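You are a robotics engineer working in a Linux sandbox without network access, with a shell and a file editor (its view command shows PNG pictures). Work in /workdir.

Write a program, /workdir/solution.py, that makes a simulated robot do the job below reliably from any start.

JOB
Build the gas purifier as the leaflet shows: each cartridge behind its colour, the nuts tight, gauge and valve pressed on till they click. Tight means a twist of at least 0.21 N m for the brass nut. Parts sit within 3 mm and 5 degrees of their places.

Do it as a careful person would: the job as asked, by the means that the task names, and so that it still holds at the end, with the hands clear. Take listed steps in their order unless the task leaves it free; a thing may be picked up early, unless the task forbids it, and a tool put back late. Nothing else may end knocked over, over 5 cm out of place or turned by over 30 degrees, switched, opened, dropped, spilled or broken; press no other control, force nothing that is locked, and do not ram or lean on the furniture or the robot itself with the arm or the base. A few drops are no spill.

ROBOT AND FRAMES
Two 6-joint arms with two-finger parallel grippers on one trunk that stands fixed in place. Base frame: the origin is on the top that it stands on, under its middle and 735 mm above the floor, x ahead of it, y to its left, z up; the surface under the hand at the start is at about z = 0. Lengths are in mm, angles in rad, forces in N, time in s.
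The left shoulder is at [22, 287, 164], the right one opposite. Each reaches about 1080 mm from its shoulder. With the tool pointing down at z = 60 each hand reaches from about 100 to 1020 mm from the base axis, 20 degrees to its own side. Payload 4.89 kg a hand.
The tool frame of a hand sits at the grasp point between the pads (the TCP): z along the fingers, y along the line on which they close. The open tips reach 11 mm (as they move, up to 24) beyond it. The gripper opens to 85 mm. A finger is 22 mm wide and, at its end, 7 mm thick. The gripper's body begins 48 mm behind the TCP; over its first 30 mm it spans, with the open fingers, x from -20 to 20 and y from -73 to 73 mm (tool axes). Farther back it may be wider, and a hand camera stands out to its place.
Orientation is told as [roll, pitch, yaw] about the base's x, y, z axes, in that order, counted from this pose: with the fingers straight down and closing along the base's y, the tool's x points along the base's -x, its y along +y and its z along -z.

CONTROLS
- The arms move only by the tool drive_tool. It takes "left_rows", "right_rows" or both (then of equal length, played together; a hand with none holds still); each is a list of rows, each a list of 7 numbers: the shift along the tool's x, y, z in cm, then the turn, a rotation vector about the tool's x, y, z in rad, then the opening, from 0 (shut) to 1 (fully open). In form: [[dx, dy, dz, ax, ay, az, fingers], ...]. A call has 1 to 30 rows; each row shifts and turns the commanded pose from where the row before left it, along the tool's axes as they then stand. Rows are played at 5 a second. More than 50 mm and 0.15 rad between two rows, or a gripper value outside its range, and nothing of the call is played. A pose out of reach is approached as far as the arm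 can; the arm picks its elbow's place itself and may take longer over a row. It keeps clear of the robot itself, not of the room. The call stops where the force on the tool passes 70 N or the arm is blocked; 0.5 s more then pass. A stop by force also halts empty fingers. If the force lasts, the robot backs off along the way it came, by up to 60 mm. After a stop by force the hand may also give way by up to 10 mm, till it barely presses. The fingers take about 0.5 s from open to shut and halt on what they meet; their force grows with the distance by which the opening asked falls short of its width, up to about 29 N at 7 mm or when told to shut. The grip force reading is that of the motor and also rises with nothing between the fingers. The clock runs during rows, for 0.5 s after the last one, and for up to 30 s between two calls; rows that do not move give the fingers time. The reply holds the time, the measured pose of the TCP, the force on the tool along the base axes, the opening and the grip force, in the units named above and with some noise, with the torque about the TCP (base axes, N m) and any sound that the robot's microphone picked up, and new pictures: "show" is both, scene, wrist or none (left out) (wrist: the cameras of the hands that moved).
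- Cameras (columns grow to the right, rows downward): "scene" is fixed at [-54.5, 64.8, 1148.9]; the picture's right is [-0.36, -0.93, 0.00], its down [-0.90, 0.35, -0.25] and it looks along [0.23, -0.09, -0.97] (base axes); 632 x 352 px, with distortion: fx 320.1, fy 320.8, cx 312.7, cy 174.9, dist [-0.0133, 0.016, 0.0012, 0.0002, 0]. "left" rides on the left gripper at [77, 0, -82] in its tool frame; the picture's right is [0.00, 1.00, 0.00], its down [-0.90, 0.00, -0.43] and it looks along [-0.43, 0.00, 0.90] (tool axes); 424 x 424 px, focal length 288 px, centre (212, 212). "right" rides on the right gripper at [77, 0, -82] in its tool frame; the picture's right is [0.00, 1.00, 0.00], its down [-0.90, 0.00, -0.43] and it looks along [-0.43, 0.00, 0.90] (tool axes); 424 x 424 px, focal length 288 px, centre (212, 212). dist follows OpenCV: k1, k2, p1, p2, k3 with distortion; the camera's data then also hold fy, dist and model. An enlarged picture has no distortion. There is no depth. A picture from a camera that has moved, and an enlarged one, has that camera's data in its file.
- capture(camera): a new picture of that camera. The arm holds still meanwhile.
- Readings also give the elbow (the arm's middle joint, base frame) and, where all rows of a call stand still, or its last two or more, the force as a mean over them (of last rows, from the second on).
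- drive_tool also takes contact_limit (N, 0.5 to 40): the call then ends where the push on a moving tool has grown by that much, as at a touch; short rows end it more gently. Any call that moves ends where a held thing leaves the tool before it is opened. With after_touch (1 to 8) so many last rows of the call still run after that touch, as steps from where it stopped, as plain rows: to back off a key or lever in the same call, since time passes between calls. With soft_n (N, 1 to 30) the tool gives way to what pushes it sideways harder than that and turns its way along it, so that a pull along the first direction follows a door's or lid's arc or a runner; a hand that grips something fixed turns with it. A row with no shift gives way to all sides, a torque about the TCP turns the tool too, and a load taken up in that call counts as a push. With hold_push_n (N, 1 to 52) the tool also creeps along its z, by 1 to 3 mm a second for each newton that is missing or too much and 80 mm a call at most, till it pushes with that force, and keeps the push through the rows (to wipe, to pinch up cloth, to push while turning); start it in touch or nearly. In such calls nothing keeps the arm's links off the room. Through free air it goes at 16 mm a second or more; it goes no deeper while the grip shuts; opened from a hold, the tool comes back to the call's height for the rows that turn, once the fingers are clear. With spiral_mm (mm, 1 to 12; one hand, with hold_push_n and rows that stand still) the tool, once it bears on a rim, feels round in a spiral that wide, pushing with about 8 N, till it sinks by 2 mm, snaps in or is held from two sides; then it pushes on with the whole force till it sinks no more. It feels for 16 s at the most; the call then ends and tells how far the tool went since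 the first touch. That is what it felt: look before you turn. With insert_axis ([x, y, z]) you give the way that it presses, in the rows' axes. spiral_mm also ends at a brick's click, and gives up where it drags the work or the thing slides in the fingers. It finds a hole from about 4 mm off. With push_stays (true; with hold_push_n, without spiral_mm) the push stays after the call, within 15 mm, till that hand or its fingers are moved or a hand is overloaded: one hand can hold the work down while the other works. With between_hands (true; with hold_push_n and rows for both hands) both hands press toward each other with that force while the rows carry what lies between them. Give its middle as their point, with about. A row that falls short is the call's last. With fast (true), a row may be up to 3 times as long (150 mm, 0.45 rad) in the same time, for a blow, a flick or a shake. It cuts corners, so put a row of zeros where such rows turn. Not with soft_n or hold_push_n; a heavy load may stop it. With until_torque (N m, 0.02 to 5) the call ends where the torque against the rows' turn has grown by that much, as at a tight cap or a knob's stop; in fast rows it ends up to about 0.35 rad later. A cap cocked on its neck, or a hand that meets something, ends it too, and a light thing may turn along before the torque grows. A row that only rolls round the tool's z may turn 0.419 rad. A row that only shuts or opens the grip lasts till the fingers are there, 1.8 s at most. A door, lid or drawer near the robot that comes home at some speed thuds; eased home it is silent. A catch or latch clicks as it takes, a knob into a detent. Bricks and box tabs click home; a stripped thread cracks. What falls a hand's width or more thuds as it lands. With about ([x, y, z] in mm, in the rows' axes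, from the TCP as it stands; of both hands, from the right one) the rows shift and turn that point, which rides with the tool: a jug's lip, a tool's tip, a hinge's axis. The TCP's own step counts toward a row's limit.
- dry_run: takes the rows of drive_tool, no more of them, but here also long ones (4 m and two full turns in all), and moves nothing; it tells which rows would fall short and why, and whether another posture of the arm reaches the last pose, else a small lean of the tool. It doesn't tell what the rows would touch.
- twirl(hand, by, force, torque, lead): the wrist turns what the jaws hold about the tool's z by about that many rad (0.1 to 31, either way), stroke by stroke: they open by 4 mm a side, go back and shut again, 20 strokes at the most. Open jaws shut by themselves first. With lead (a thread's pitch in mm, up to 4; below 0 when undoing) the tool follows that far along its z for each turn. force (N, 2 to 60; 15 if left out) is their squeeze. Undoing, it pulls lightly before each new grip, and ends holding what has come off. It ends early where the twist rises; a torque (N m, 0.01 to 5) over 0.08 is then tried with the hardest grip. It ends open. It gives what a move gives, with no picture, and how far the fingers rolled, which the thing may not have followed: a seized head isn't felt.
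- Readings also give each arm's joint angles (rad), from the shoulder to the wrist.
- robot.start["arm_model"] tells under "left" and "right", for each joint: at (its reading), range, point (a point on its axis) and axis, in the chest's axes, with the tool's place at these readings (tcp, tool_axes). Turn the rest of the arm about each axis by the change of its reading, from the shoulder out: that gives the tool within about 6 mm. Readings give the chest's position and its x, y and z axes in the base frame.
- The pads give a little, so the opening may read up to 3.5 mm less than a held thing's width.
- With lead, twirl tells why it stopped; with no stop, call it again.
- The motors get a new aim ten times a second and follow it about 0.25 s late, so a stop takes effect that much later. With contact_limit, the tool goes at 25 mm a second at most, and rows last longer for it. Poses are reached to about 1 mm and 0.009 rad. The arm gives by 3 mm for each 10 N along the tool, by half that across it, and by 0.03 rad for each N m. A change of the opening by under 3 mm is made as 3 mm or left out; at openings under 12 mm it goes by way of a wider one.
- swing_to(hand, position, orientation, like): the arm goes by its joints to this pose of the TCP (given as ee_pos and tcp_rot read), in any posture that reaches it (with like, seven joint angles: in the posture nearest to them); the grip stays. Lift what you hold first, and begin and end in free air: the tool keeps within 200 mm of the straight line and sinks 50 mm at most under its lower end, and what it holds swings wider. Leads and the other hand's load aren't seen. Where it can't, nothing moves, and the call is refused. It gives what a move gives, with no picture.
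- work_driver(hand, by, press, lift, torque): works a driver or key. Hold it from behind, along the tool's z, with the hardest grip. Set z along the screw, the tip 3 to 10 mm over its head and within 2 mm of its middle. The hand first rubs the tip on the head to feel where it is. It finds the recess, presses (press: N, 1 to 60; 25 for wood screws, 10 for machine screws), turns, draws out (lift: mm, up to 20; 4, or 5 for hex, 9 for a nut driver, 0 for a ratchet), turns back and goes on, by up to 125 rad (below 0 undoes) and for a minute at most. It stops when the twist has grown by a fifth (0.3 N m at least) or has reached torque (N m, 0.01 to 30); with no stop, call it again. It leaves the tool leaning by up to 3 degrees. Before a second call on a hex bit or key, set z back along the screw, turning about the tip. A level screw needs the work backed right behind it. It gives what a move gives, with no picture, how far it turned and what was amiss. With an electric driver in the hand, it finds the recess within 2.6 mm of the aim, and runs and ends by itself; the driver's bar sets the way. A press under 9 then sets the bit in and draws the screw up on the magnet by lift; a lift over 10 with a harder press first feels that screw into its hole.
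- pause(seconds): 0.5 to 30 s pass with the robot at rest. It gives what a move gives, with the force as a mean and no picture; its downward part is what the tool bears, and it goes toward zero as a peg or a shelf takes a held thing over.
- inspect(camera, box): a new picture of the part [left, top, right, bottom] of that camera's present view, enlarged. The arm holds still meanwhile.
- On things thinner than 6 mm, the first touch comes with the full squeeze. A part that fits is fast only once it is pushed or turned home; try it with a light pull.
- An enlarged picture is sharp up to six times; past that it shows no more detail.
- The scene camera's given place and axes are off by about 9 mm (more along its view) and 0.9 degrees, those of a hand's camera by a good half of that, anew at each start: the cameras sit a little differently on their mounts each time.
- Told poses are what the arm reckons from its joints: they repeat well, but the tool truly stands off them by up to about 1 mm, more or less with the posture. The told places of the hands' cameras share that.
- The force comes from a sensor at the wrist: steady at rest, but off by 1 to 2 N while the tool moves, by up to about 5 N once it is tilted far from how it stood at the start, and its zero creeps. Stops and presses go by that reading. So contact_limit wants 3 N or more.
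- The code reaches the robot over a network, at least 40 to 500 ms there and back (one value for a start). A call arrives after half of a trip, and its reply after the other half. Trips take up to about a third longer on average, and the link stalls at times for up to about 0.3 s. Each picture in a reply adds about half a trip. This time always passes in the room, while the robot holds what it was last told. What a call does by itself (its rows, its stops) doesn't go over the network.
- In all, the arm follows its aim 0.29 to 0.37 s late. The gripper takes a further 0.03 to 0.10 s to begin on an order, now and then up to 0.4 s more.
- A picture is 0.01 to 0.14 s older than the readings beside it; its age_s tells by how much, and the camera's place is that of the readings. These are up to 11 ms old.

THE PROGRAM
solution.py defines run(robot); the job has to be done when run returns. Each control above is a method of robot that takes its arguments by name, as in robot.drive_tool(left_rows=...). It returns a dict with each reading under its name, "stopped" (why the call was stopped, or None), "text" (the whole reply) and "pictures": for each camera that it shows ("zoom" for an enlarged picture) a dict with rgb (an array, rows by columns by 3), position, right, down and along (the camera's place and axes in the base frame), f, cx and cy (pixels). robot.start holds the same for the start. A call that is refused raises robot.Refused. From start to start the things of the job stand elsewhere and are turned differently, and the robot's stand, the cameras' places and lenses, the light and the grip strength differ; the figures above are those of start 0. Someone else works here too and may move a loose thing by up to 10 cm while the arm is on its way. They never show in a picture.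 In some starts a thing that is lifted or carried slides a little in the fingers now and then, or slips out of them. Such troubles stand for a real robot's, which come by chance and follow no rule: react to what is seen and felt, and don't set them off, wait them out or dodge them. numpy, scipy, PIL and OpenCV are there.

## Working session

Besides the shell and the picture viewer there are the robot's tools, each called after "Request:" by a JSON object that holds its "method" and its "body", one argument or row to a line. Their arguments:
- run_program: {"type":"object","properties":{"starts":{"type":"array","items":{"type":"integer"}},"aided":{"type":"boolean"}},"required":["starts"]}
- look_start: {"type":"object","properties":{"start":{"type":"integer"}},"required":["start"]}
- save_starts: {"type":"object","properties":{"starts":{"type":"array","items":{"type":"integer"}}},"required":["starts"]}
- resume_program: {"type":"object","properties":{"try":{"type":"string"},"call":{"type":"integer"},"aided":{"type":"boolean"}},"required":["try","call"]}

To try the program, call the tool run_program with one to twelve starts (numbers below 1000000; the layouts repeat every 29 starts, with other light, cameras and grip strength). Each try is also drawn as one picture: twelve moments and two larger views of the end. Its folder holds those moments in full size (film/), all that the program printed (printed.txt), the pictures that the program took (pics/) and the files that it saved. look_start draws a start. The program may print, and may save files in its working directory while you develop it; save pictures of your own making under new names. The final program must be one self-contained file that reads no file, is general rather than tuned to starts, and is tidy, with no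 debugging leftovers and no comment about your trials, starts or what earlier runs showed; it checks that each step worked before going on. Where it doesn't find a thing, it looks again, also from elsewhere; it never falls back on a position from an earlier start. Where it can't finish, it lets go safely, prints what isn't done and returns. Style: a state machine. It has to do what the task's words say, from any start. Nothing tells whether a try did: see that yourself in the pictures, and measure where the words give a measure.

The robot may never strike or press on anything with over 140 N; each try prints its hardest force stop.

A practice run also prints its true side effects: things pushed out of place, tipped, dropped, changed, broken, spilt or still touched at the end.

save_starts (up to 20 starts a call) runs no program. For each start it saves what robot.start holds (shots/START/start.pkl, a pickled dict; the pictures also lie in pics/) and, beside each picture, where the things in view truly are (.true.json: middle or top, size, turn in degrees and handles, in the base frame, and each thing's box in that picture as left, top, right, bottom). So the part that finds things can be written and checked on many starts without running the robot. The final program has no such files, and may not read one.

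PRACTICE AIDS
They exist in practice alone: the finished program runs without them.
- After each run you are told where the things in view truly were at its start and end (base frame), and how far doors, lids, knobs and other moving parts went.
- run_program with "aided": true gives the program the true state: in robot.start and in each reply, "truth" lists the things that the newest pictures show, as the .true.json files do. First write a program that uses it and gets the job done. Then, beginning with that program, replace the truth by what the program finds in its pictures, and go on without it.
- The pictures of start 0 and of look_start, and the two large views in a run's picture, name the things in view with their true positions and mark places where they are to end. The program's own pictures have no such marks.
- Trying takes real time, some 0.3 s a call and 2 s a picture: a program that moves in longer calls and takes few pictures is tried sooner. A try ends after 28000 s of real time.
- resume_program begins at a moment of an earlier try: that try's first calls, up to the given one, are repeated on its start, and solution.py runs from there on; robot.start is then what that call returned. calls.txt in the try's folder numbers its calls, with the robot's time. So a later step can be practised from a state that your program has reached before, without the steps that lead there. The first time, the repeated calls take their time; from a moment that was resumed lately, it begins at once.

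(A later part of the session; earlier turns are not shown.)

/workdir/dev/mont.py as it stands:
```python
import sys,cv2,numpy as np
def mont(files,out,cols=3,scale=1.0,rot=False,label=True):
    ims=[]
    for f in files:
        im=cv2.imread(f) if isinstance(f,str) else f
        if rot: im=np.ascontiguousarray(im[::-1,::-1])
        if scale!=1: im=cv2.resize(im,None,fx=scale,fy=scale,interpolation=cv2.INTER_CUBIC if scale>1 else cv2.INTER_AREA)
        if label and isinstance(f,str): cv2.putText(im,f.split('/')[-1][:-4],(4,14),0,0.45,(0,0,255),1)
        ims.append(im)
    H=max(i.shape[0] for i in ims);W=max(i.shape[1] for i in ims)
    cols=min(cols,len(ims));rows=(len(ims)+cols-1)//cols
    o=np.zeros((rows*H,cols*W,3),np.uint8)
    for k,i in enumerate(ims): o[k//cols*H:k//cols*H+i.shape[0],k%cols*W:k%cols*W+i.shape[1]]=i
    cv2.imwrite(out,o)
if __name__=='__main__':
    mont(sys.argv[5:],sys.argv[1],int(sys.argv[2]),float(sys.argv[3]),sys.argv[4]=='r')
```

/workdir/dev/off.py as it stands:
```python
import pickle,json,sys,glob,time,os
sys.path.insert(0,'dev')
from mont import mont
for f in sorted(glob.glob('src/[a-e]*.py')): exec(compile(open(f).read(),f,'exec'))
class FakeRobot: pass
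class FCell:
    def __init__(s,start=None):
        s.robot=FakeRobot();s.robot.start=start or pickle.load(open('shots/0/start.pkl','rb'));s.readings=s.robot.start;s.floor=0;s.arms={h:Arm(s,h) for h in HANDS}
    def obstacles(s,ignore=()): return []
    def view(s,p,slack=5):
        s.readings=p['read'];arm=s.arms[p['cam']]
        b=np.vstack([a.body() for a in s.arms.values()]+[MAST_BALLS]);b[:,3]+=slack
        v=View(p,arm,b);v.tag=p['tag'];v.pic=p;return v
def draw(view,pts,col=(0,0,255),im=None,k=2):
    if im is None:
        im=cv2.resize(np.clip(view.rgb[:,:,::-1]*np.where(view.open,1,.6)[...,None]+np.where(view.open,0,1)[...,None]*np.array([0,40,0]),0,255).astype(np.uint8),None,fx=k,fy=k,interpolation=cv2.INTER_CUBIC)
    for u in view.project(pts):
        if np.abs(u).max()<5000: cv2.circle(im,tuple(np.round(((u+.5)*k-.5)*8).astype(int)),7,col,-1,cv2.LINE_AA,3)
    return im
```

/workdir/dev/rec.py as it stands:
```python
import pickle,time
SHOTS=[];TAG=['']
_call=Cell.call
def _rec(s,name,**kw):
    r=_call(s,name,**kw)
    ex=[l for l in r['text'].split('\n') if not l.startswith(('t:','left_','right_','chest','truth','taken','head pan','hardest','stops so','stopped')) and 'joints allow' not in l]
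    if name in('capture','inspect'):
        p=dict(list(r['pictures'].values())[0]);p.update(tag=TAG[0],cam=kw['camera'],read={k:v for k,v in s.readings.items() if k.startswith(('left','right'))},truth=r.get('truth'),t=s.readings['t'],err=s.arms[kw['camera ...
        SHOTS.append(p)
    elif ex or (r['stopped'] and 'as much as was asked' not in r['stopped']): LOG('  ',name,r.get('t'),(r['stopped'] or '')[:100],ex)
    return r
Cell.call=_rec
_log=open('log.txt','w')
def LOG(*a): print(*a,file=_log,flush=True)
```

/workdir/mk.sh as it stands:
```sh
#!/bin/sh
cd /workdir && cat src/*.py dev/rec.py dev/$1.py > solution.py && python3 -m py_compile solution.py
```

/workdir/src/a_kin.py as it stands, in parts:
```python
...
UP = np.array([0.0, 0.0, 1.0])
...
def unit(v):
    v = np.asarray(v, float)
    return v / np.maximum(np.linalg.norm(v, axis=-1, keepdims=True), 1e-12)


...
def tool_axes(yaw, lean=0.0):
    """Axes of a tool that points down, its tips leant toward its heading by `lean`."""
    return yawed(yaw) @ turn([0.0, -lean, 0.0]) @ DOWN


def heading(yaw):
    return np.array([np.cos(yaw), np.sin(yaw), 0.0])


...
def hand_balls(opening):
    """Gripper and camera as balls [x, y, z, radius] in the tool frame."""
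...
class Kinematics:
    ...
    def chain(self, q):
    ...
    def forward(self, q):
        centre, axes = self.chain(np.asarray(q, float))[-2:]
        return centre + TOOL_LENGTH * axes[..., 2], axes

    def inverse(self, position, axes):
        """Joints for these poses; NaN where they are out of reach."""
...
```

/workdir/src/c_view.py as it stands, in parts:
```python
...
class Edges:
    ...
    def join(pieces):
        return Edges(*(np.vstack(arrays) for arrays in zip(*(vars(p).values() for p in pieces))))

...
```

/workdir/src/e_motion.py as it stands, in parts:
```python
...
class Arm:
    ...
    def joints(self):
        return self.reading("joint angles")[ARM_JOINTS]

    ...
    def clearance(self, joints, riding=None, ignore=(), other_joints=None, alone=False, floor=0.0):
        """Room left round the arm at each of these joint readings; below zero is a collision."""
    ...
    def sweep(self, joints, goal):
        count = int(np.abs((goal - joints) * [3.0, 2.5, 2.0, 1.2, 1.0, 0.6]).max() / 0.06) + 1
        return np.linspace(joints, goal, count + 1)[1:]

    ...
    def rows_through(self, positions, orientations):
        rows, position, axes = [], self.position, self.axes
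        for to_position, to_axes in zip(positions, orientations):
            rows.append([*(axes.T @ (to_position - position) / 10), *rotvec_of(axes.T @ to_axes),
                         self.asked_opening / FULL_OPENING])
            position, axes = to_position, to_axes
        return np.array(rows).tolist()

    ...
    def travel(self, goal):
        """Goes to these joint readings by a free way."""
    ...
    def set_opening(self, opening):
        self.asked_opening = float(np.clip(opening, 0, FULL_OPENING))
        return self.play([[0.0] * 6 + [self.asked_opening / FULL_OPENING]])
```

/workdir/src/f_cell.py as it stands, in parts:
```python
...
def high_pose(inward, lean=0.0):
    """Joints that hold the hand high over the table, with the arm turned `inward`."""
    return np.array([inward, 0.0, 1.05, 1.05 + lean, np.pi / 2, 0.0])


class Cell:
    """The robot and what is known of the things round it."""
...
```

Request:
{"method": "run_program", "body": {
  "starts": [116,117,118,119,120,121,122,123,125,126],
  "aided": true
}}

```text
start 116: the program ran to its end; ended at 98 s after 61 calls; force stops 0; side effects: none; picture: runs/016_start116/film.png
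truly, at the start (base frame, mm): drying cartridge middle [266.0, 184.0, 42.0], turned -132.0 degrees; column sleeve middle [516.0, 293.0, 50.0], turned 25.0 degrees; column lid middle [433.0, -536.0, 11.0], turned 67.0 degrees; oxygen cartridge middle [121.0, 237.0, 42.0], turned -73.0 degrees; column sleeve middle [77.0, 89.0, 50.0], turned -27.0 degrees; column lid middle [277.0, -545.0, 11.0], turned 103.0 degrees; carbon cartridge middle [182.0, 70.0, 42.0], turned -54.0 degrees; column sleeve middle [340.0, 82.0, 50.0], turned -40.0 degrees; column lid middle [49.0, -283.0, 11.0], turned -49.0 degrees; brass nut middle [144.0, -283.0, 9.0], turned -87.0 degrees; brass nut middle [237.0, -331.0, 9.0], turned 163.0 degrees; brass nut middle [219.0, -415.0, 9.0], turned -115.0 degrees; pressure gauge middle [410.0, -311.0, 18.0], turned 53.0 degrees; relief valve middle [296.0, -439.0, 14.0], turned -75.0 degrees; purifier leaflet middle [593.0, -102.0, 133.0], turned -90.0 degrees
truly, at the end (base frame, mm): drying cartridge middle [266.0, 184.0, 42.0], turned -132.0 degrees; column sleeve middle [516.0, 293.0, 50.0], turned 25.0 degrees; column lid middle [433.0, -536.0, 11.0], turned 67.0 degrees; oxygen cartridge middle [121.0, 237.0, 42.0], turned -73.0 degrees; column sleeve middle [77.0, 89.0, 50.0], turned -27.0 degrees; column lid middle [277.0, -545.0, 11.0], turned 103.0 degrees; carbon cartridge middle [182.0, 70.0, 42.0], turned -54.0 degrees; column sleeve middle [340.0, 82.0, 50.0], turned -40.0 degrees; column lid middle [49.0, -283.0, 11.0], turned -49.0 degrees; brass nut middle [144.0, -283.0, 9.0], turned -87.0 degrees; brass nut middle [237.0, -331.0, 9.0], turned 163.0 degrees; pressure gauge middle [410.0, -311.0, 18.0], turned 53.0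 degrees; relief valve middle [296.0, -439.0, 14.0], turned -75.0 degrees
0.36 {'left': np.int64(7), 'right': np.int64(8)} [ 304.02 -120.1    -0.  ] [([501.0, -102.0], 0.0, 214), ([156.0, 84.0], 5.75, 255)]

start 117: the program ran to its end; ended at 134 s after 66 calls; force stops 0; side effects: none; picture: runs/016_start117/film.png
truly, at the start (base frame, mm): column sleeve middle [405.0, -104.0, 50.0], turned -95.0 degrees; column lid middle [127.0, -64.0, 11.0], turned 28.0 degrees; oxygen cartridge middle [333.0, 501.0, 42.0], turned 77.0 degrees; column sleeve middle [525.0, 332.0, 50.0], turned -111.0 degrees; column lid middle [264.0, -376.0, 11.0], turned 81.0 degrees; carbon cartridge middle [353.0, 241.0, 42.0], turned -98.0 degrees; column sleeve middle [170.0, 199.0, 50.0], turned 58.0 degrees; column lid middle [142.0, -157.0, 11.0], turned 178.0 degrees; brass nut middle [270.0, -184.0, 9.0], turned 167.0 degrees; brass nut middle [301.0, -277.0, 9.0], turned -60.0 degrees; brass nut middle [156.0, -294.0, 9.0], turned -80.0 degrees; pressure gauge middle [334.0, -194.0, 18.0], turned -154.0 degrees; relief valve middle [461.0, -259.0, 14.0], turned 92.0 degrees; purifier leaflet middle [580.0, 5.0, 133.0], turned -88.0 degrees; strontium ball middle [580.0, 725.0, 27.0], turned 180.0 degrees; strontium ball middle [652.0, 725.0, 27.0], turned 180.0 degrees
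truly, at the end (base frame, mm): drying cartridge middle [198.0, 338.0, 42.0], turned -99.0 degrees; column sleeve middle [405.0, -104.0, 50.0], turned -95.0 degrees; column lid middle [127.0, -64.0, 11.0], turned 28.0 degrees; oxygen cartridge middle [333.0, 501.0, 42.0], turned 77.0 degrees; column sleeve middle [525.0, 332.0, 50.0], turned -111.0 degrees; column lid middle [264.0, -376.0, 11.0], turned 81.0 degrees; carbon cartridge middle [353.0, 241.0, 42.0], turned -98.0 degrees; column sleeve middle [170.0, 199.0, 50.0], turned 58.0 degrees; column lid middle [142.0, -157.0, 11.0], turned 178.0 degrees; brass nut middle [270.0, -184.0, 9.0], turned 167.0 degrees; brass nut middle [301.0, -277.0, 9.0], turned -60.0 degrees; pressure gauge middle [334.0, -194.0, 18.0], turned -154.0 degrees; relief valve middle [461.0, -259.0, 14.0], turned 92.0 degrees
0.35 {'left': np.int64(8), 'right': np.int64(8)} [303.83  30.11   0.  ] [([487.0, 2.0], 0.03, 214)]

start 118: the program ran to its end; ended at 103 s after 62 calls; force stops 0; side effects: none; picture: runs/016_start118/film.png
truly, at the start (base frame, mm): drying cartridge middle [320.0, 140.0, 42.0], turned -15.0 degrees; column sleeve middle [416.0, 22.0, 50.0], turned -170.0 degrees; column lid middle [118.0, -39.0, 11.0], turned -177.0 degrees; oxygen cartridge middle [271.0, 270.0, 42.0], turned 89.0 degrees; column sleeve middle [163.0, 173.0, 50.0], turned 98.0 degrees; column lid middle [408.0, -58.0, 11.0], turned -157.0 degrees; carbon cartridge middle [174.0, 76.0, 42.0], turned -90.0 degrees; column sleeve middle [392.0, 252.0, 50.0], turned -53.0 degrees; column lid middle [342.0, -505.0, 11.0], turned 63.0 degrees; brass nut middle [348.0, -236.0, 9.0], turned -102.0 degrees; brass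 nut middle [266.0, -328.0, 9.0], turned 50.0 degrees; brass nut middle [312.0, -418.0, 9.0], turned -100.0 degrees; pressure gauge middle [411.0, -290.0, 18.0], turned -92.0 degrees; relief valve middle [378.0, -399.0, 20.0], turned -75.0 degrees; purifier leaflet middle [566.0, -138.0, 133.0], turned -91.0 degrees; pellet case middle [620.0, -470.0, 9.0], turned -8.0 degrees
truly, at the end (base frame, mm): drying cartridge middle [320.0, 140.0, 42.0], turned -15.0 degrees; column sleeve middle [416.0, 22.0, 50.0], turned -170.0 degrees; column lid middle [118.0, -39.0, 11.0], turned -177.0 degrees; oxygen cartridge middle [271.0, 270.0, 42.0], turned 89.0 degrees; column sleeve middle [163.0, 173.0, 50.0], turned 98.0 degrees; column lid middle [408.0, -58.0, 11.0], turned -157.0 degrees; carbon cartridge middle [174.0, 76.0, 42.0], turned -90.0 degrees; column sleeve middle [392.0, 252.0, 50.0], turned -53.0 degrees; column lid middle [342.0, -505.0, 11.0], turned 63.0 degrees; brass nut middle [348.0, -236.0, 9.0], turned -102.0 degrees; brass nut middle [266.0, -328.0, 9.0], turned 50.0 degrees; brass nut middle [312.0, -418.0, 9.0], turned -100.0 degrees; pressure gauge middle [411.0, -290.0, 18.0], turned -92.0 degrees; relief valve middle [378.0, -399.0, 20.0], turned -75.0 degrees
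0.34 {'left': np.int64(7), 'right': np.int64(8)} [304.21 -69.88  -0.  ] [([472.0, -135.0], 6.27, 214), ([159.0, 113.0], 5.91, 214), ([435.0, -191.0], 3.04, 214)]

start 119: the program ran to its end; ended at 108 s after 62 calls; force stops 0; side effects: none; picture: runs/016_start119/film.png
truly, at the start (base frame, mm): drying cartridge middle [350.0, 291.0, 42.0], turned -44.0 degrees; column sleeve middle [146.0, -48.0, 50.0], turned 124.0 degrees; column lid middle [397.0, -125.0, 11.0], turned 170.0 degrees; oxygen cartridge middle [293.0, 318.0, 42.0], turned -102.0 degrees; column sleeve middle [369.0, 179.0, 50.0], turned 75.0 degrees; column lid middle [118.0, -129.0, 11.0], turned -88.0 degrees; carbon cartridge middle [157.0, 122.0, 42.0], turned 64.0 degrees; column sleeve middle [347.0, 383.0, 50.0], turned -7.0 degrees; column lid middle [57.0, -256.0, 11.0], turned 90.0 degrees; brass nut middle [223.0, -219.0, 9.0], turned -105.0 degrees; brass nut middle [339.0, -193.0, 9.0], turned -86.0 degrees; brass nut middle [325.0, -340.0, 9.0], turned -72.0 degrees; pressure gauge middle [317.0, -256.0, 18.0], turned -68.0 degrees; relief valve middle [399.0, -266.0, 20.0], turned -111.0 degrees; purifier leaflet middle [568.0, -131.0, 133.0], turned -83.0 degrees
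truly, at the end (base frame, mm): drying cartridge middle [350.0, 291.0, 42.0], turned -44.0 degrees; column sleeve middle [146.0, -48.0, 50.0], turned 124.0 degrees; column lid middle [397.0, -125.0, 11.0], turned 170.0 degrees; oxygen cartridge middle [293.0, 318.0, 42.0], turned -102.0 degrees; column sleeve middle [369.0, 179.0, 50.0], turned 75.0 degrees; column lid middle [118.0, -129.0, 11.0], turned -88.0 degrees; carbon cartridge middle [157.0, 122.0, 42.0], turned 64.0 degrees; column sleeve middle [347.0, 383.0, 50.0], turned -7.0 degrees; column lid middle [57.0, -256.0, 11.0], turned 90.0 degrees; brass nut middle [223.0, -219.0, 9.0], turned -105.0 degrees; brass nut middle [339.0, -193.0, 9.0], turned -86.0 degrees; brass nut middle [325.0, -340.0, 9.0], turned -72.0 degrees; pressure gauge middle [317.0, -256.0, 18.0], turned -68.0 degrees; relief valve middle [399.0, -266.0, 20.0], turned -111.0 degrees
0.3 {'left': np.int64(7), 'right': np.int64(8)} [304.06 -19.73  -0.  ] [([475.0, -140.0], 0.13, 214), ([343.0, -290.0], 1.25, 261), ([234.0, 177.0], 5.81, 236)]

start 120: the program ran to its end; ended at 105 s after 62 calls; force stops 0; side effects: none; picture: runs/016_start120/film.png
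truly, at the start (base frame, mm): drying cartridge middle [307.0, 149.0, 42.0], turned -67.0 degrees; column sleeve middle [117.0, 79.0, 50.0], turned -109.0 degrees; column lid middle [398.0, -154.0, 11.0], turned -141.0 degrees; oxygen cartridge middle [167.0, 179.0, 42.0], turned 77.0 degrees; column sleeve middle [409.0, 72.0, 50.0], turned 20.0 degrees; column lid middle [346.0, -389.0, 11.0], turned -162.0 degrees; carbon cartridge middle [216.0, 122.0, 42.0], turned -128.0 degrees; column sleeve middle [501.0, 99.0, 50.0], turned -157.0 degrees; column lid middle [425.0, -452.0, 11.0], turned 4.0 degrees; brass nut middle [197.0, -293.0, 9.0], turned -120.0 degrees; pressure gauge middle [399.0, -300.0, 18.0], turned -106.0 degrees; relief valve middle [256.0, -325.0, 20.0], turned -96.0 degrees; purifier leaflet middle [565.0, -181.0, 133.0], turned -93.0 degrees; pellet case middle [620.0, -520.0, 9.0], turned -8.0 degrees; brown sample box right lid wing middle [792.0, -475.0, 2.0], turned to 0.0 degrees (shut 90.0, open 0.0); box leaflet middle [930.0, -311.0, 133.0], turned 0.0 degrees
truly, at the end (base frame, mm): drying cartridge middle [307.0, 149.0, 42.0], turned -67.0 degrees; column sleeve middle [117.0, 79.0, 50.0], turned -109.0 degrees; column lid middle [398.0, -154.0, 11.0], turned -141.0 degrees; oxygen cartridge middle [167.0, 179.0, 42.0], turned 77.0 degrees; column sleeve middle [409.0, 72.0, 50.0], turned 20.0 degrees; column lid middle [346.0, -389.0, 11.0], turned -162.0 degrees; carbon cartridge middle [216.0, 122.0, 42.0], turned -128.0 degrees; column sleeve middle [501.0, 99.0, 50.0], turned -157.0 degrees; column lid middle [425.0, -452.0, 11.0], turned 4.0 degrees; brass nut middle [197.0, -293.0, 9.0], turned -120.0 degrees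; brass nut middle [113.0, -270.0, 9.0], turned -85.0 degrees; pressure gauge middle [399.0, -300.0, 18.0], turned -106.0 degrees; relief valve middle [256.0, -325.0, 20.0], turned -96.0 degrees
truly, parts that move: brown sample box right lid wing turns from 90 (shut) to 0 (open) degrees: 0 at the start, 0 to 0 on the way, 0 at the end
0.37 {'left': np.int64(7), 'right': np.int64(8)} [ 303.54 -119.99   -0.  ] [([471.0, -172.0], 6.22, 214), ([415.0, -281.0], 3.22, 231)]

start 121: the program ran to its end; ended at 94 s after 61 calls; force stops 0; side effects: none; picture: runs/016_start121/film.png
truly, at the start (base frame, mm): drying cartridge middle [187.0, 90.0, 42.0], turned 63.0 degrees; column sleeve middle [439.0, 57.0, 50.0], turned -168.0 degrees; column lid middle [322.0, -414.0, 11.0], turned 16.0 degrees; oxygen cartridge middle [282.0, 256.0, 42.0], turned 107.0 degrees; column sleeve middle [401.0, 180.0, 50.0], turned -8.0 degrees; column lid middle [427.0, -40.0, 11.0], turned 121.0 degrees; carbon cartridge middle [286.0, 137.0, 42.0], turned -70.0 degrees; column sleeve middle [160.0, 287.0, 50.0], turned 17.0 degrees; column lid middle [192.0, -342.0, 11.0], turned 12.0 degrees; brass nut middle [339.0, -300.0, 9.0], turned -84.0 degrees; brass nut middle [192.0, -257.0, 9.0], turned -63.0 degrees; pressure gauge middle [447.0, -254.0, 18.0], turned 165.0 degrees; relief valve middle [507.0, -271.0, 20.0], turned -64.0 degrees; purifier leaflet middle [605.0, -22.0, 133.0], turned -91.0 degrees; pellet case middle [620.0, -470.0, 9.0], turned -8.0 degrees; brown sample box right lid wing middle [792.0, -425.0, 2.0], turned to 0.0 degrees (shut 90.0, open 0.0)
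truly, at the end (base frame, mm): drying cartridge middle [187.0, 90.0, 42.0], turned 63.0 degrees; column sleeve middle [439.0, 57.0, 50.0], turned -168.0 degrees; column lid middle [322.0, -414.0, 11.0], turned 16.0 degrees; oxygen cartridge middle [282.0, 256.0, 42.0], turned 107.0 degrees; column sleeve middle [401.0, 180.0, 50.0], turned -8.0 degrees; column lid middle [427.0, -40.0, 11.0], turned 121.0 degrees; carbon cartridge middle [286.0, 137.0, 42.0], turned -70.0 degrees; column sleeve middle [226.0, 331.0, 50.0], turned -2.0 degrees; column lid middle [192.0, -342.0, 11.0], turned 12.0 degrees; brass nut middle [339.0, -300.0, 9.0], turned -84.0 degrees; brass nut middle [192.0, -257.0, 9.0], turned -63.0 degrees; pressure gauge middle [447.0, -254.0, 18.0], turned 165.0 degrees; relief valve middle [507.0, -271.0, 20.0], turned -64.0 degrees
truly, parts that move: brown sample box right lid wing turns from 90 (shut) to 0 (open) degrees: 0 at the start, 0 to 0 on the way, 0 at the end; brown sample box lid flap turns from 90 (shut) to 0 (open) degrees: 0 at the start, 0 to 0 on the way, 0 at the end
0.39 {'left': np.int64(7), 'right': np.int64(8)} [303.87 -70.4   -0.  ] [([511.0, -19.0], -0.01, 214)]

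start 122: the program crashed; ended at 16 s after 12 calls; force stops 0; side effects: gp drying is still touched; picture: runs/016_start122/film.png
truly, at the start (base frame, mm): drying cartridge middle [151.0, 267.0, 42.0], turned -96.0 degrees; column sleeve middle [371.0, 319.0, 50.0], turned -22.0 degrees; column lid middle [63.0, -252.0, 11.0], turned -112.0 degrees; oxygen cartridge middle [241.0, 327.0, 42.0], turned 130.0 degrees; column lid middle [416.0, -29.0, 11.0], turned 155.0 degrees; carbon cartridge middle [175.0, 139.0, 42.0], turned -72.0 degrees; column sleeve middle [413.0, 172.0, 50.0], turned -126.0 degrees; brass nut middle [335.0, -158.0, 9.0], turned 129.0 degrees; brass nut middle [129.0, -134.0, 9.0], turned -93.0 degrees; brass nut middle [170.0, -216.0, 9.0], turned -62.0 degrees; pressure gauge middle [395.0, -192.0, 18.0], turned -87.0 degrees; relief valve middle [468.0, -226.0, 20.0], turned -109.0 degrees; purifier leaflet middle [591.0, 42.0, 133.0], turned -90.0 degrees
truly, at the end (base frame, mm): drying cartridge middle [152.0, 268.0, 42.0], turned -95.0 degrees; column sleeve middle [371.0, 319.0, 50.0], turned -22.0 degrees; column lid middle [63.0, -252.0, 11.0], turned -112.0 degrees; oxygen cartridge middle [241.0, 327.0, 42.0], turned 130.0 degrees; column sleeve middle [237.0, 516.0, 50.0], turned 111.0 degrees; column lid middle [416.0, -29.0, 11.0], turned 155.0 degrees; carbon cartridge middle [175.0, 139.0, 42.0], turned -72.0 degrees; column sleeve middle [413.0, 172.0, 50.0], turned -126.0 degrees; brass nut middle [335.0, -158.0, 9.0], turned 129.0 degrees; brass nut middle [129.0, -134.0, 9.0], turned -93.0 degrees; brass nut middle [170.0, -216.0, 9.0], turned -62.0 degrees; pressure gauge middle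 [395.0, -192.0, 18.0], turned -87.0 degrees; relief valve middle [468.0, -226.0, 20.0], turned -109.0 degrees
Traceback (most recent call last):
  File "solution.py", line 1044, in run
    TAG[0]=f'ov{k}';a.travel(high_pose(*o));V.append(c.look(a))
                    ~~~~~~~~^^^^^^^^^^^^^^^
  File "solution.py", line 934, in travel
    raise Trouble(f"the {self.name} arm was stopped: {reply['stopped']}")
<run_path>.Trouble: the left arm was stopped: stopped in row 5 (left hand): the arm was blocked (upper arm on something outside); the commanded pose is now the measured one

start 123: the program ran to its end; ended at 135 s after 63 calls; force stops 0; side effects: none; picture: runs/016_start123/film.png
truly, at the start (base frame, mm): drying cartridge middle [357.0, 244.0, 42.0], turned -52.0 degrees; column sleeve middle [185.0, -126.0, 50.0], turned -37.0 degrees; column lid middle [314.0, -439.0, 11.0], turned 116.0 degrees; oxygen cartridge middle [225.0, 259.0, 42.0], turned 30.0 degrees; column sleeve middle [164.0, 90.0, 50.0], turned 41.0 degrees; column lid middle [304.0, -352.0, 11.0], turned -53.0 degrees; carbon cartridge middle [255.0, 84.0, 42.0], turned -5.0 degrees; column sleeve middle [412.0, 168.0, 50.0], turned -9.0 degrees; column lid middle [394.0, -192.0, 11.0], turned 101.0 degrees; brass nut middle [171.0, -262.0, 9.0], turned -15.0 degrees; brass nut middle [238.0, -344.0, 9.0], turned -99.0 degrees; brass nut middle [149.0, -313.0, 9.0], turned -98.0 degrees; pressure gauge middle [361.0, -274.0, 18.0], turned 167.0 degrees; relief valve middle [472.0, -359.0, 14.0], turned 45.0 degrees; purifier leaflet middle [578.0, -81.0, 133.0], turned -89.0 degrees; pellet case middle [620.0, -470.0, 9.0], turned -8.0 degrees
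truly, at the end (base frame, mm): drying cartridge middle [357.0, 244.0, 42.0], turned -52.0 degrees; column sleeve middle [185.0, -126.0, 50.0], turned -37.0 degrees; column lid middle [314.0, -439.0, 11.0], turned 116.0 degrees; oxygen cartridge middle [225.0, 259.0, 42.0], turned 30.0 degrees; column sleeve middle [164.0, 90.0, 50.0], turned 41.0 degrees; column lid middle [304.0, -352.0, 11.0], turned -53.0 degrees; carbon cartridge middle [255.0, 84.0, 42.0], turned -5.0 degrees; column sleeve middle [412.0, 168.0, 50.0], turned -9.0 degrees; column lid middle [394.0, -192.0, 11.0], turned 101.0 degrees; brass nut middle [171.0, -262.0, 9.0], turned -15.0 degrees; brass nut middle [238.0, -344.0, 9.0], turned -99.0 degrees; pressure gauge middle [361.0, -274.0, 18.0], turned 167.0 degrees; relief valve middle [472.0, -359.0, 14.0], turned 45.0 degrees
0.33 {'left': np.int64(7), 'right': np.int64(8)} [304.2  -70.32   0.  ] [([486.0, -83.0], 0.02, 214), ([408.0, -136.0], 2.96, 239)]

start 125: the program ran to its end; ended at 120 s after 61 calls; force stops 0; side effects: none; picture: runs/016_start125/film.png
truly, at the start (base frame, mm): drying cartridge middle [192.0, 35.0, 42.0], turned -58.0 degrees; column sleeve middle [73.0, -92.0, 50.0], turned -179.0 degrees; column lid middle [168.0, -34.0, 11.0], turned -21.0 degrees; oxygen cartridge middle [311.0, 265.0, 42.0], turned 56.0 degrees; column sleeve middle [306.0, 90.0, 50.0], turned 54.0 degrees; column lid middle [501.0, -409.0, 11.0], turned -128.0 degrees; carbon cartridge middle [216.0, 96.0, 42.0], turned -83.0 degrees; column sleeve middle [400.0, 26.0, 50.0], turned -168.0 degrees; column lid middle [379.0, -218.0, 11.0], turned -140.0 degrees; brass nut middle [118.0, -222.0, 9.0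], turned -62.0 degrees; brass nut middle [239.0, -390.0, 9.0], turned -118.0 degrees; brass nut middle [290.0, -477.0, 9.0], turned -125.0 degrees; pressure gauge middle [311.0, -342.0, 18.0], turned -122.0 degrees; relief valve middle [323.0, -409.0, 14.0], turned 163.0 degrees; purifier leaflet middle [575.0, -93.0, 133.0], turned -99.0 degrees; pellet case middle [620.0, -520.0, 9.0], turned -8.0 degrees
truly, at the end (base frame, mm): drying cartridge middle [192.0, 35.0, 42.0], turned -58.0 degrees; column sleeve middle [73.0, -92.0, 50.0], turned -179.0 degrees; column lid middle [168.0, -34.0, 11.0], turned -21.0 degrees; oxygen cartridge middle [311.0, 265.0, 42.0], turned 56.0 degrees; column sleeve middle [306.0, 90.0, 50.0], turned 54.0 degrees; column lid middle [501.0, -409.0, 11.0], turned -128.0 degrees; carbon cartridge middle [216.0, 96.0, 42.0], turned -83.0 degrees; column sleeve middle [400.0, 26.0, 50.0], turned -168.0 degrees; column lid middle [379.0, -218.0, 11.0], turned -140.0 degrees; brass nut middle [118.0, -222.0, 9.0], turned -62.0 degrees; brass nut middle [239.0, -390.0, 9.0], turned -118.0 degrees; brass nut middle [290.0, -477.0, 9.0], turned -125.0 degrees; pressure gauge middle [311.0, -342.0, 18.0], turned -122.0 degrees; relief valve middle [323.0, -409.0, 14.0], turned 163.0 degrees
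0.35 {'left': np.int64(7), 'right': np.int64(8)} [ 303.78 -119.92   -0.  ] [([483.0, -74.0], 6.12, 214), ([403.0, 166.0], 3.56, 260)]

start 126: the program ran to its end; ended at 107 s after 61 calls; force stops 0; side effects: none; picture: runs/016_start126/film.png
truly, at the start (base frame, mm): drying cartridge middle [167.0, 219.0, 42.0], turned -122.0 degrees; column sleeve middle [125.0, -114.0, 50.0], turned 137.0 degrees; column lid middle [435.0, -414.0, 11.0], turned 16.0 degrees; oxygen cartridge middle [297.0, 309.0, 42.0], turned -59.0 degrees; column sleeve middle [99.0, 100.0, 50.0], turned -67.0 degrees; column lid middle [324.0, -424.0, 11.0], turned -139.0 degrees; carbon cartridge middle [111.0, 17.0, 42.0], turned -61.0 degrees; column sleeve middle [416.0, 336.0, 50.0], turned 165.0 degrees; column lid middle [45.0, -246.0, 11.0], turned 20.0 degrees; brass nut middle [142.0, -230.0, 9.0], turned 163.0 degrees; brass nut middle [272.0, -331.0, 9.0], turned -79.0 degrees; brass nut middle [206.0, -335.0, 9.0], turned -156.0 degrees; pressure gauge middle [484.0, -274.0, 18.0], turned -136.0 degrees; relief valve middle [342.0, -347.0, 20.0], turned -56.0 degrees; purifier leaflet middle [546.0, 39.0, 133.0], turned -101.0 degrees
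truly, at the end (base frame, mm): drying cartridge middle [167.0, 219.0, 42.0], turned -122.0 degrees; column sleeve middle [125.0, -114.0, 50.0], turned 137.0 degrees; column lid middle [435.0, -414.0, 11.0], turned 16.0 degrees; oxygen cartridge middle [297.0, 309.0, 42.0], turned -59.0 degrees; column sleeve middle [99.0, 100.0, 50.0], turned -67.0 degrees; column lid middle [324.0, -424.0, 11.0], turned -139.0 degrees; carbon cartridge middle [111.0, 17.0, 42.0], turned -61.0 degrees; column sleeve middle [416.0, 336.0, 50.0], turned 165.0 degrees; column lid middle [45.0, -246.0, 11.0], turned 20.0 degrees; brass nut middle [142.0, -230.0, 9.0], turned 163.0 degrees; brass nut middle [272.0, -331.0, 9.0], turned -79.0 degrees; pressure gauge middle [484.0, -274.0, 18.0], turned -136.0 degrees; relief valve middle [342.0, -347.0, 20.0], turned -56.0 degrees
0.38 {'left': np.int64(7), 'right': np.int64(8)} [304.5  -70.75  -0.  ] [([454.0, 56.0], 6.1, 214)]
```

```bash
cd /workdir; cat runs/016*/log.txt | cut -c1-200
```

```text
   drive_tool 15.5  ['the left upper arm leant on something, up to 5 N']
   drive_tool 15.8 stopped in row 5 (left hand): the arm was blocked (upper arm on something outside); the commanded po ['the left upper arm leant on something, up to 65 N']
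```

```bash
cd /workdir && ls runs/016_start122/film; python3 - <<'E'
import sys,pickle,cv2,numpy as np,json
sys.path.insert(0,'dev')
from mont import mont
S=pickle.load(open('runs/016_start122/shots.pkl','rb'));print([(p['tag'],p['read']['left_joint angles']) for p in S])
import glob
f=sorted(glob.glob('runs/016_start122/film/*'))
def crop(f,x,y,w=210,h=160,k=3): return cv2.resize(cv2.imread(f)[y:y+h,x:x+w],None,fx=k,fy=k,interpolation=cv2.INTER_CUBIC)
mont([cv2.imread(f[-1]),cv2.imread(f[0]),crop('shots/1/pics/000_scene.png',210,180),crop('shots/7/pics/000_scene.png',130,110,210,220,2),crop('shots/21/pics/000_scene.png',280,130,210,210,2),crop('shots/27/pics/000_scene.png',220,120,140,130,4)],'v/a.png',2)
E
```

```text
00_0s.png
01_0s.png
02_6s.png
03_6s.png
04_6s.png
05_6s.png
06_13s.png
07_13s.png
08_13s.png
09_13s.png
10_16s.png
11_16s.png
[('ov0', [0.501, 0.002, 0.0, 1.049, 0.454, 1.571, 0.005]), ('ov1', [0.499, 0.003, 0.0, 1.045, 0.941, 1.569, -0.002]), ('ov2', [-0.003, -0.005, 0.0, 1.056, 0.956, 1.566, -0.005]), ('ov3', [0.002, 0.0, 0.0, 1.047, 0.503, 1.571, 0.002])]
```

View /workdir/v/a.png

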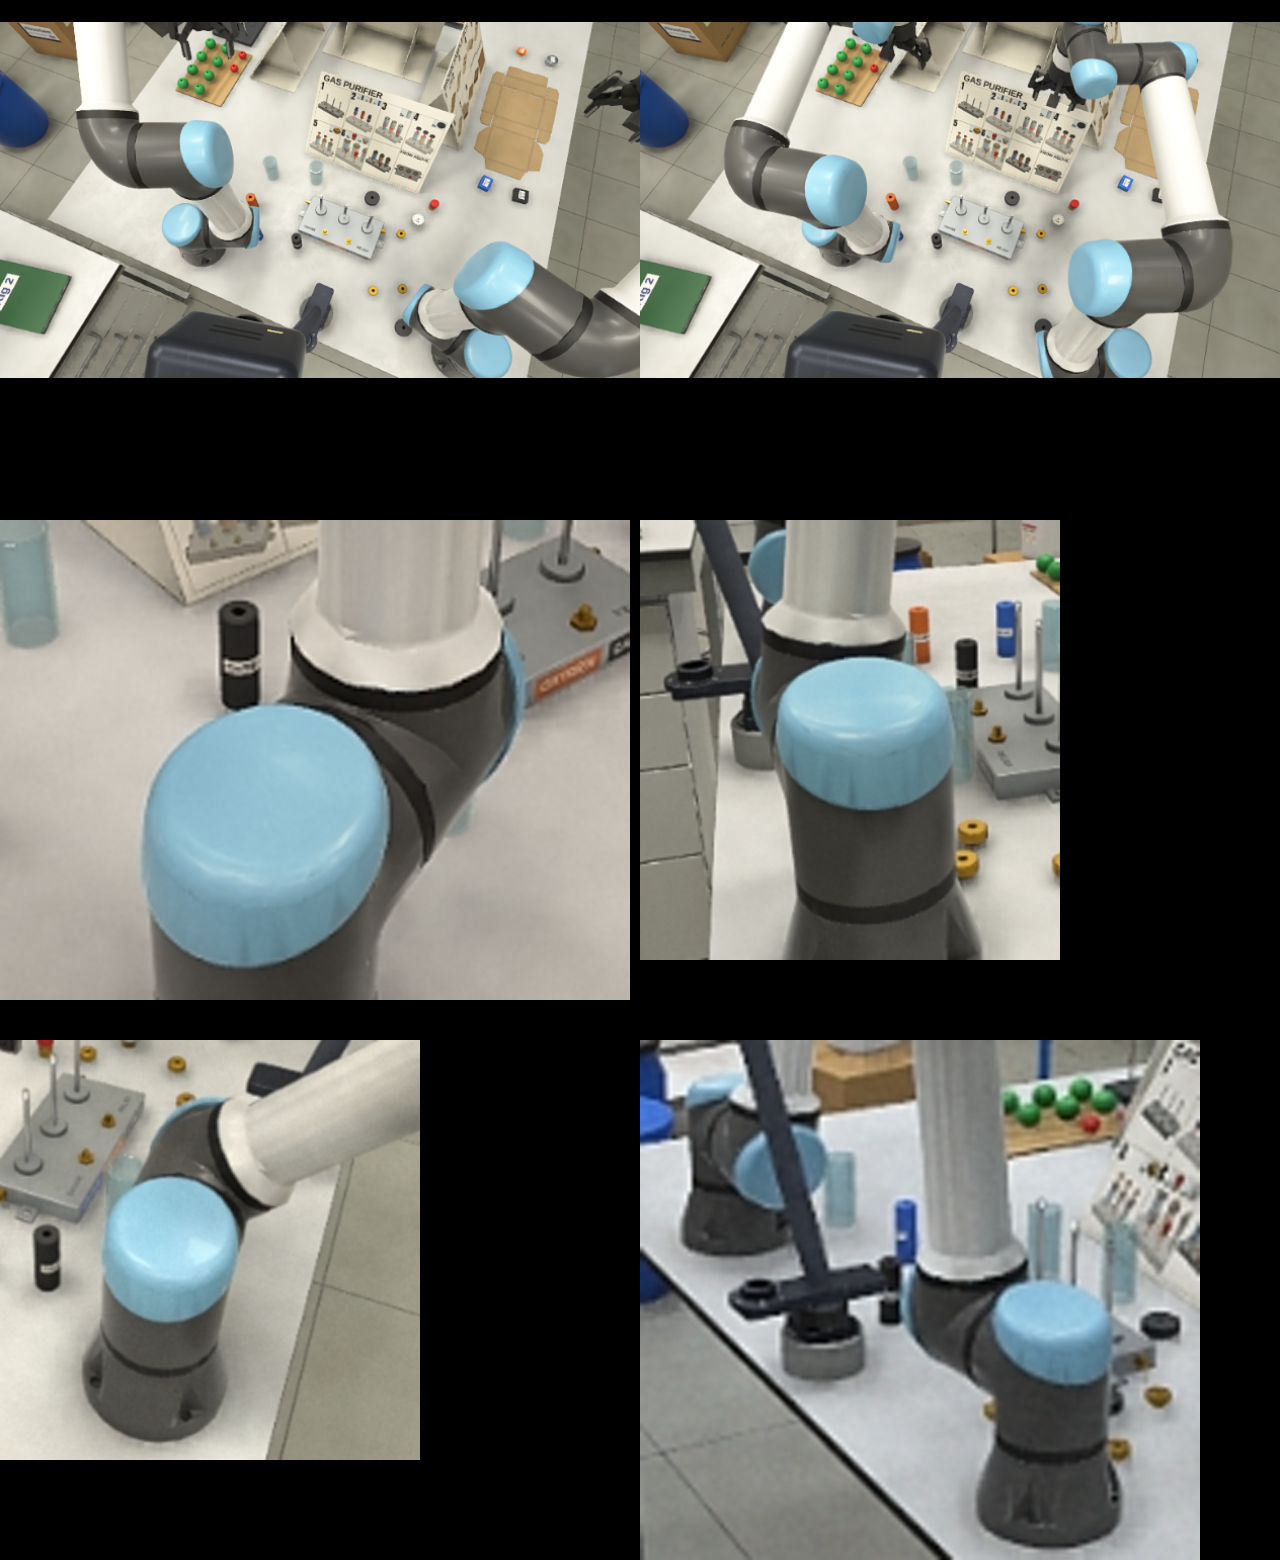

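```bash
cd /workdir
python3 - <<'E'
import pickle,glob,numpy as np
J=np.array([[pickle.load(open(f,'rb'))[h+'_joint angles'] for h in('left','right')] for f in glob.glob('/workdir/shots/*/start.pkl')])
print(J.min(0).round(2),J.max(0).round(2))
E
cat > dev/p1.py <<'E'
def run(robot):
    c=Cell(robot);L,R=c.arms['left'],c.arms['right']
    for a in c.arms.values(): a.travel(high_pose(a.joints[0]))
    L.travel(np.array([0.3,0,0.5,0.5,np.pi/2,0]));R.travel(high_pose(0.6));R.set_opening(0)
    def probe(p0,p1,ax,n=28):
        rows=R.rows_through([p0]+list(np.linspace(p0,p1,n+1)[1:]),[ax]*(n+1))
        return robot.dry_run(right_rows=rows)
    inw,el,wr,*_=L.kinematics.chain(L.joints);S=L.kinematics.foot+138*inw;print(S,inw)
    r=probe(S+200*inw+[0,0,-100],S+60*inw+[0,0,-100],tool_axes(1.9));print(r['text'][:900],list(r))
    r=probe(S+200*inw+[0,0,100],S+60*inw+[0,0,100],tool_axes(1.3,0.9));print(r['text'][:900])
    r=probe(np.array([300,-300,30.]),np.array([60,-300,30.]),tool_axes(3.0));print(r['text'][:900])
E
./mk.sh p1
```

```text
[[-0.61 -0.77  0.    1.28  1.33  1.57 -0.61]
 [-1.63 -0.34  0.    1.12  1.4   1.57 -1.63]] [[0.72 0.29 0.   2.1  1.66 1.57 0.72]
 [0.66 0.42 0.   1.89 1.62 1.57 0.67]]
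```

Request:
{"method": "run_program", "body": {
  "starts": [2]
}}

```text
start 2: the program ran to its end; ended at 10 s after 8 calls; force stops 0; side effects: none; picture: runs/017_start2/film.png
truly, at the start (base frame, mm): drying cartridge middle [320.0, 140.0, 42.0], turned -15.0 degrees; column sleeve middle [416.0, 22.0, 50.0], turned -170.0 degrees; column lid middle [118.0, -39.0, 11.0], turned -177.0 degrees; oxygen cartridge middle [271.0, 270.0, 42.0], turned 89.0 degrees; column sleeve middle [163.0, 173.0, 50.0], turned 98.0 degrees; column lid middle [408.0, -58.0, 11.0], turned -157.0 degrees; carbon cartridge middle [174.0, 76.0, 42.0], turned -90.0 degrees; column sleeve middle [392.0, 252.0, 50.0], turned -53.0 degrees; column lid middle [342.0, -505.0, 11.0], turned 63.0 degrees; brass nut middle [348.0, -236.0, 9.0], turned -102.0 degrees; brass nut middle [266.0, -328.0, 9.0], turned 50.0 degrees; brass nut middle [312.0, -418.0, 9.0], turned -100.0 degrees; pressure gauge middle [411.0, -290.0, 18.0], turned -92.0 degrees; relief valve middle [378.0, -399.0, 20.0], turned -75.0 degrees; purifier leaflet middle [566.0, -138.0, 133.0], turned -91.0 degrees; pellet case middle [620.0, -470.0, 9.0], turned -8.0 degrees
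truly, at the end (base frame, mm): drying cartridge middle [320.0, 140.0, 42.0], turned -15.0 degrees; column sleeve middle [416.0, 22.0, 50.0], turned -170.0 degrees; column lid middle [118.0, -39.0, 11.0], turned -177.0 degrees; oxygen cartridge middle [271.0, 270.0, 42.0], turned 89.0 degrees; column sleeve middle [163.0, 173.0, 50.0], turned 98.0 degrees; column lid middle [408.0, -58.0, 11.0], turned -157.0 degrees; carbon cartridge middle [174.0, 76.0, 42.0], turned -90.0 degrees; column sleeve middle [392.0, 252.0, 50.0], turned -53.0 degrees; column lid middle [342.0, -505.0, 11.0], turned 63.0 degrees; brass nut middle [348.0, -236.0, 9.0], turned -102.0 degrees; brass nut middle [266.0, -328.0, 9.0], turned 50.0 degrees; brass nut middle [312.0, -418.0, 9.0], turned -100.0 degrees; pressure gauge middle [411.0, -290.0, 18.0], turned -92.0 degrees; relief valve middle [378.0, -399.0, 20.0], turned -75.0 degrees
[ 18.6911934  288.32774591 164.1       ] [-0.29933918 -0.95414677 -0.        ]
right hand would fall short: row 1, 2, 3, 4, 5, 6, 7, 8, 9, 10, 11, 12, 13, 14, 15, 16, 17, 18, 19, 20, 21, 22, 23, 24, 25, 26, 27, 28, 29 (row 1: the arm would meet the robot's body; short by 81.0 mm and 0.175 rad; no clear posture reaches the last pose from here) ['stopped', 'text', 'right hand would fall short', 'pictures']
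right hand would fall short: row 1, 2, 3, 4, 5, 6, 7, 8, 9, 10, 11, 12, 13, 14, 15, 16, 17, 18, 19, 20, 21, 22, 23, 24, 25, 26, 27, 28, 29 (row 1: the arm would meet the robot's body; short by 73.0 mm and 0.157 rad; no clear posture reaches the last pose from here)
right hand would fall short: row 5, 6, 7, 8, 9, 10, 11, 12, 13, 14, 15, 16, 17, 18, 19, 20, 21, 22, 23, 24, 25, 26, 27, 28, 29 (row 5: the arm would meet the robot's body; short by 9.0 mm and 0.0 rad; no clear posture reaches the last pose from here; it does with the tool turned by [-0.524, 0.07, 0.0] rad about the base axes)
```

```bash
cd /workdir && cat > dev/p2.py <<'E'
import re
def run(robot):
    c=Cell(robot);L,R=c.arms['left'],c.arms['right']
    for a in c.arms.values(): a.travel(high_pose(a.joints[0]))
    R.travel(high_pose(-0.1));L.travel(np.array([0.4,0.1,1.2,1.3,np.pi/2,0]));R.set_opening(0)
    c.floor=-500;rng=np.random.default_rng(1);out=[];K=R.kinematics
    def probe(P,A,tag):
        Q=K.inverse(P,A)
        if np.isnan(Q).any(): return
        if R.clearance(Q[0])[0]<35: return
        way=np.linspace(R.joints,Q[0],9)[1:]
        if R.clearance(R.sweep(R.joints,Q[0])).min()<30: return
        wp,wa=K.forward(way)
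        rows=R.rows_through(list(wp[:-1])+list(P),list(wa[:-1])+list(A))
        try: t=robot.dry_run(right_rows=rows)['text']
        except robot.Refused as e: return
        out.append(dict(tag=tag,P=P,A=A,Q=Q,text=t,L=L.joints));return True
    inw,el,wr,step,cen,ax=L.kinematics.chain(L.joints);foot=L.kinematics.foot
    segs=dict(upper=(foot+138*inw-40*UP,el+138*inw),elbow=(el,el+138*inw),fore=(el+7*inw,wr+7*inw),w1=(wr,wr+134*inw),w2=(wr+134*inw,cen),w3=(cen,cen+200*ax[:,2]),mast=(np.zeros(3),np.array([-85,0,485.])))
    for tag,(a,b) in segs.items():
        n=0
        for k in range(1500):
            yaw=rng.uniform(-3.1,3.1);A=tool_axes(yaw,rng.uniform(-1.6,1.6));p=a+(b-a)*rng.uniform(0,1);d=A[:,2]
            if abs(d@unit(b-a))>0.6: continue
            P=p-d*(np.linspace(190,22,22)[:,None]+25)
            Q=K.inverse(P,np.broadcast_to(A,(22,3,3)))
            if np.isnan(Q).any() or R.clearance(Q[14],riding=hand_balls(0)[:6])[0]<20: continue
            n+=bool(probe(P,np.broadcast_to(A,(22,3,3)),tag))
            if n>=(50 if tag=='upper' else 22): break
    n=0
    for k in range(3000):
        yaw=rng.uniform(-3.1,3.1);A=tool_axes(yaw,rng.choice([0,0,-0.3,-0.6,-0.9,0.3]));ang=rng.uniform(-0.9,1.6);z=rng.choice([28,28,80,130,220])
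        P=np.array([60,-420,z])+np.linspace(380,110,40)[:,None]*heading(ang);Q=K.inverse(P,np.broadcast_to(A,(40,3,3)))
        ok=~np.isnan(Q).any(1);last=np.argmin(ok) if not ok.all() else 40
        if last<22: continue
        n+=bool(probe(P[last-22:last],np.broadcast_to(A,(22,3,3)),'self'))
        if n>=130: break
    pickle.dump(out,open('probe.pkl','wb'));print(len(out))
E
./mk.sh p2
```

```text
(no output)
```

Request:
{"method": "run_program", "body": {
  "starts": [2]
}}

```text
start 2: the program ran to its end; ended at 50 s after 213 calls; force stops 0; side effects: none; picture: runs/018_start2/film.png
truly, at the start (base frame, mm): drying cartridge middle [320.0, 140.0, 42.0], turned -15.0 degrees; column sleeve middle [416.0, 22.0, 50.0], turned -170.0 degrees; column lid middle [118.0, -39.0, 11.0], turned -177.0 degrees; oxygen cartridge middle [271.0, 270.0, 42.0], turned 89.0 degrees; column sleeve middle [163.0, 173.0, 50.0], turned 98.0 degrees; column lid middle [408.0, -58.0, 11.0], turned -157.0 degrees; carbon cartridge middle [174.0, 76.0, 42.0], turned -90.0 degrees; column sleeve middle [392.0, 252.0, 50.0], turned -53.0 degrees; column lid middle [342.0, -505.0, 11.0], turned 63.0 degrees; brass nut middle [348.0, -236.0, 9.0], turned -102.0 degrees; brass nut middle [266.0, -328.0, 9.0], turned 50.0 degrees; brass nut middle [312.0, -418.0, 9.0], turned -100.0 degrees; pressure gauge middle [411.0, -290.0, 18.0], turned -92.0 degrees; relief valve middle [378.0, -399.0, 20.0], turned -75.0 degrees; purifier leaflet middle [566.0, -138.0, 133.0], turned -91.0 degrees; pellet case middle [620.0, -470.0, 9.0], turned -8.0 degrees
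truly, at the end (base frame, mm): drying cartridge middle [320.0, 140.0, 42.0], turned -15.0 degrees; column sleeve middle [416.0, 22.0, 50.0], turned -170.0 degrees; column lid middle [118.0, -39.0, 11.0], turned -177.0 degrees; oxygen cartridge middle [271.0, 270.0, 42.0], turned 89.0 degrees; column sleeve middle [163.0, 173.0, 50.0], turned 98.0 degrees; column lid middle [408.0, -58.0, 11.0], turned -157.0 degrees; carbon cartridge middle [174.0, 76.0, 42.0], turned -90.0 degrees; column sleeve middle [392.0, 252.0, 50.0], turned -53.0 degrees; column lid middle [342.0, -505.0, 11.0], turned 63.0 degrees; brass nut middle [348.0, -236.0, 9.0], turned -102.0 degrees; brass nut middle [266.0, -328.0, 9.0], turned 50.0 degrees; brass nut middle [312.0, -418.0, 9.0], turned -100.0 degrees; pressure gauge middle [411.0, -290.0, 18.0], turned -92.0 degrees; relief valve middle [378.0, -399.0, 20.0], turned -75.0 degrees; purifier leaflet middle [566.0, -138.0, 133.0], turned -91.0 degrees
208
```

```bash
cd /workdir && cat > dev/t_pr.py <<'E'
exec(open('dev/off.py').read())
import re,collections
D=pickle.load(open('runs/018_start2/probe.pkl','rb'));c=FCell();KL,KR=c.arms['left'].kinematics,c.arms['right'].kinematics
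print(collections.Counter((d['tag'],(re.search(r'row \d+: ([^;]*)',d['text']) or [0,'ok'])[1]) for d in D))
for d in D:
    m=re.search(r'\(row (\d+): ([^;]*); short by ([\d.]+) mm and ([\d.]+)',d['text']);d['k']=int(m[1])-8 if m else None;d['short']=float(m[3]) if m else 0;d['why']=m[2] if m else ''
inw,el,wr,step,cen,ax=KL.chain(D[0]['L']);foot=KL.foot
segs=dict(upper=(foot+138*inw,el+138*inw),elbow=(el,el+138*inw),fore=(el+7*inw,wr+7*inw),w1=(wr,wr+134*inw),w2=(wr+134*inw,cen),w3=(cen,cen+200*ax[:,2]),mast=(np.zeros(3),np.array([-85,0,485.])))
if __name__=='__main__':
  for tag,(a,b) in segs.items():
    u=unit(b-a);e1=unit(inw-(inw@u)*u) if abs(inw@u)<.9 else unit(UP-(UP@u)*u);e2=np.cross(u,e1);rows=[]
    for d in D:
        if d['tag']==tag and d['k'] is not None and d['k']>0:
            z=d['A'][0][:,2];tip=d['P'][d['k']]+z*(25-min(d['short'],8))-a
            rows.append((int(tip@u),int(np.degrees(np.arctan2(tip@e2,tip@e1))),int(np.hypot(tip@e1,tip@e2))))
    print(tag,'(along,angle,radius)',' '.join('%d,%d,%d;'%r for r in sorted(rows)))
E
python3 dev/t_pr.py
```

```text
Counter({('self', "the arm would meet the robot's body"): 107, ('self', 'ok'): 23, ('w2', 'the arm would meet the other arm'): 22, ('mast', "the arm would meet the robot's body"): 13, ('w3', 'the arm would meet the other arm'): 12, ('w3', 'ok'): 10, ('upper', 'the arm would meet the other arm'): 9, ('mast', 'ok'): 9, ('elbow', 'the arm would meet the other arm'): 3})
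upper (along,angle,radius) 177,46,55; 326,20,94; 427,47,93; 432,17,103; 432,40,94; 448,36,86; 449,37,87; 456,24,85; 459,31,80;
elbow (along,angle,radius) 150,-65,71; 172,-60,67; 177,-30,60;
fore (along,angle,radius) 
w1 (along,angle,radius) 
w2 (along,angle,radius) -2,-6,44; 14,-28,44; 18,-18,41; 21,-38,45; 22,-40,41; 23,-36,42; 30,-28,41; 37,-18,37; 42,-38,38; 42,-20,38; 44,-40,38; 52,-11,42; 59,-33,44; 59,-10,43; 62,-40,48; 63,-11,42; 64,-28,44; 70,-12,42; 75,-28,49; 86,-26,51; 97,-23,51; 106,-24,50;
w3 (along,angle,radius) -35,58,62; -24,42,52; -15,3,49; 14,-19,48; 14,46,67; 28,41,58; 31,4,47; 37,16,49; 59,29,44; 59,43,43; 62,4,44; 66,12,42;
mast (along,angle,radius) 56,85,44; 60,104,48; 193,72,29; 236,85,27; 237,94,31; 246,89,27; 272,99,30; 273,106,27; 274,80,29; 281,82,26; 306,88,26; 312,60,25; 448,65,21;
```

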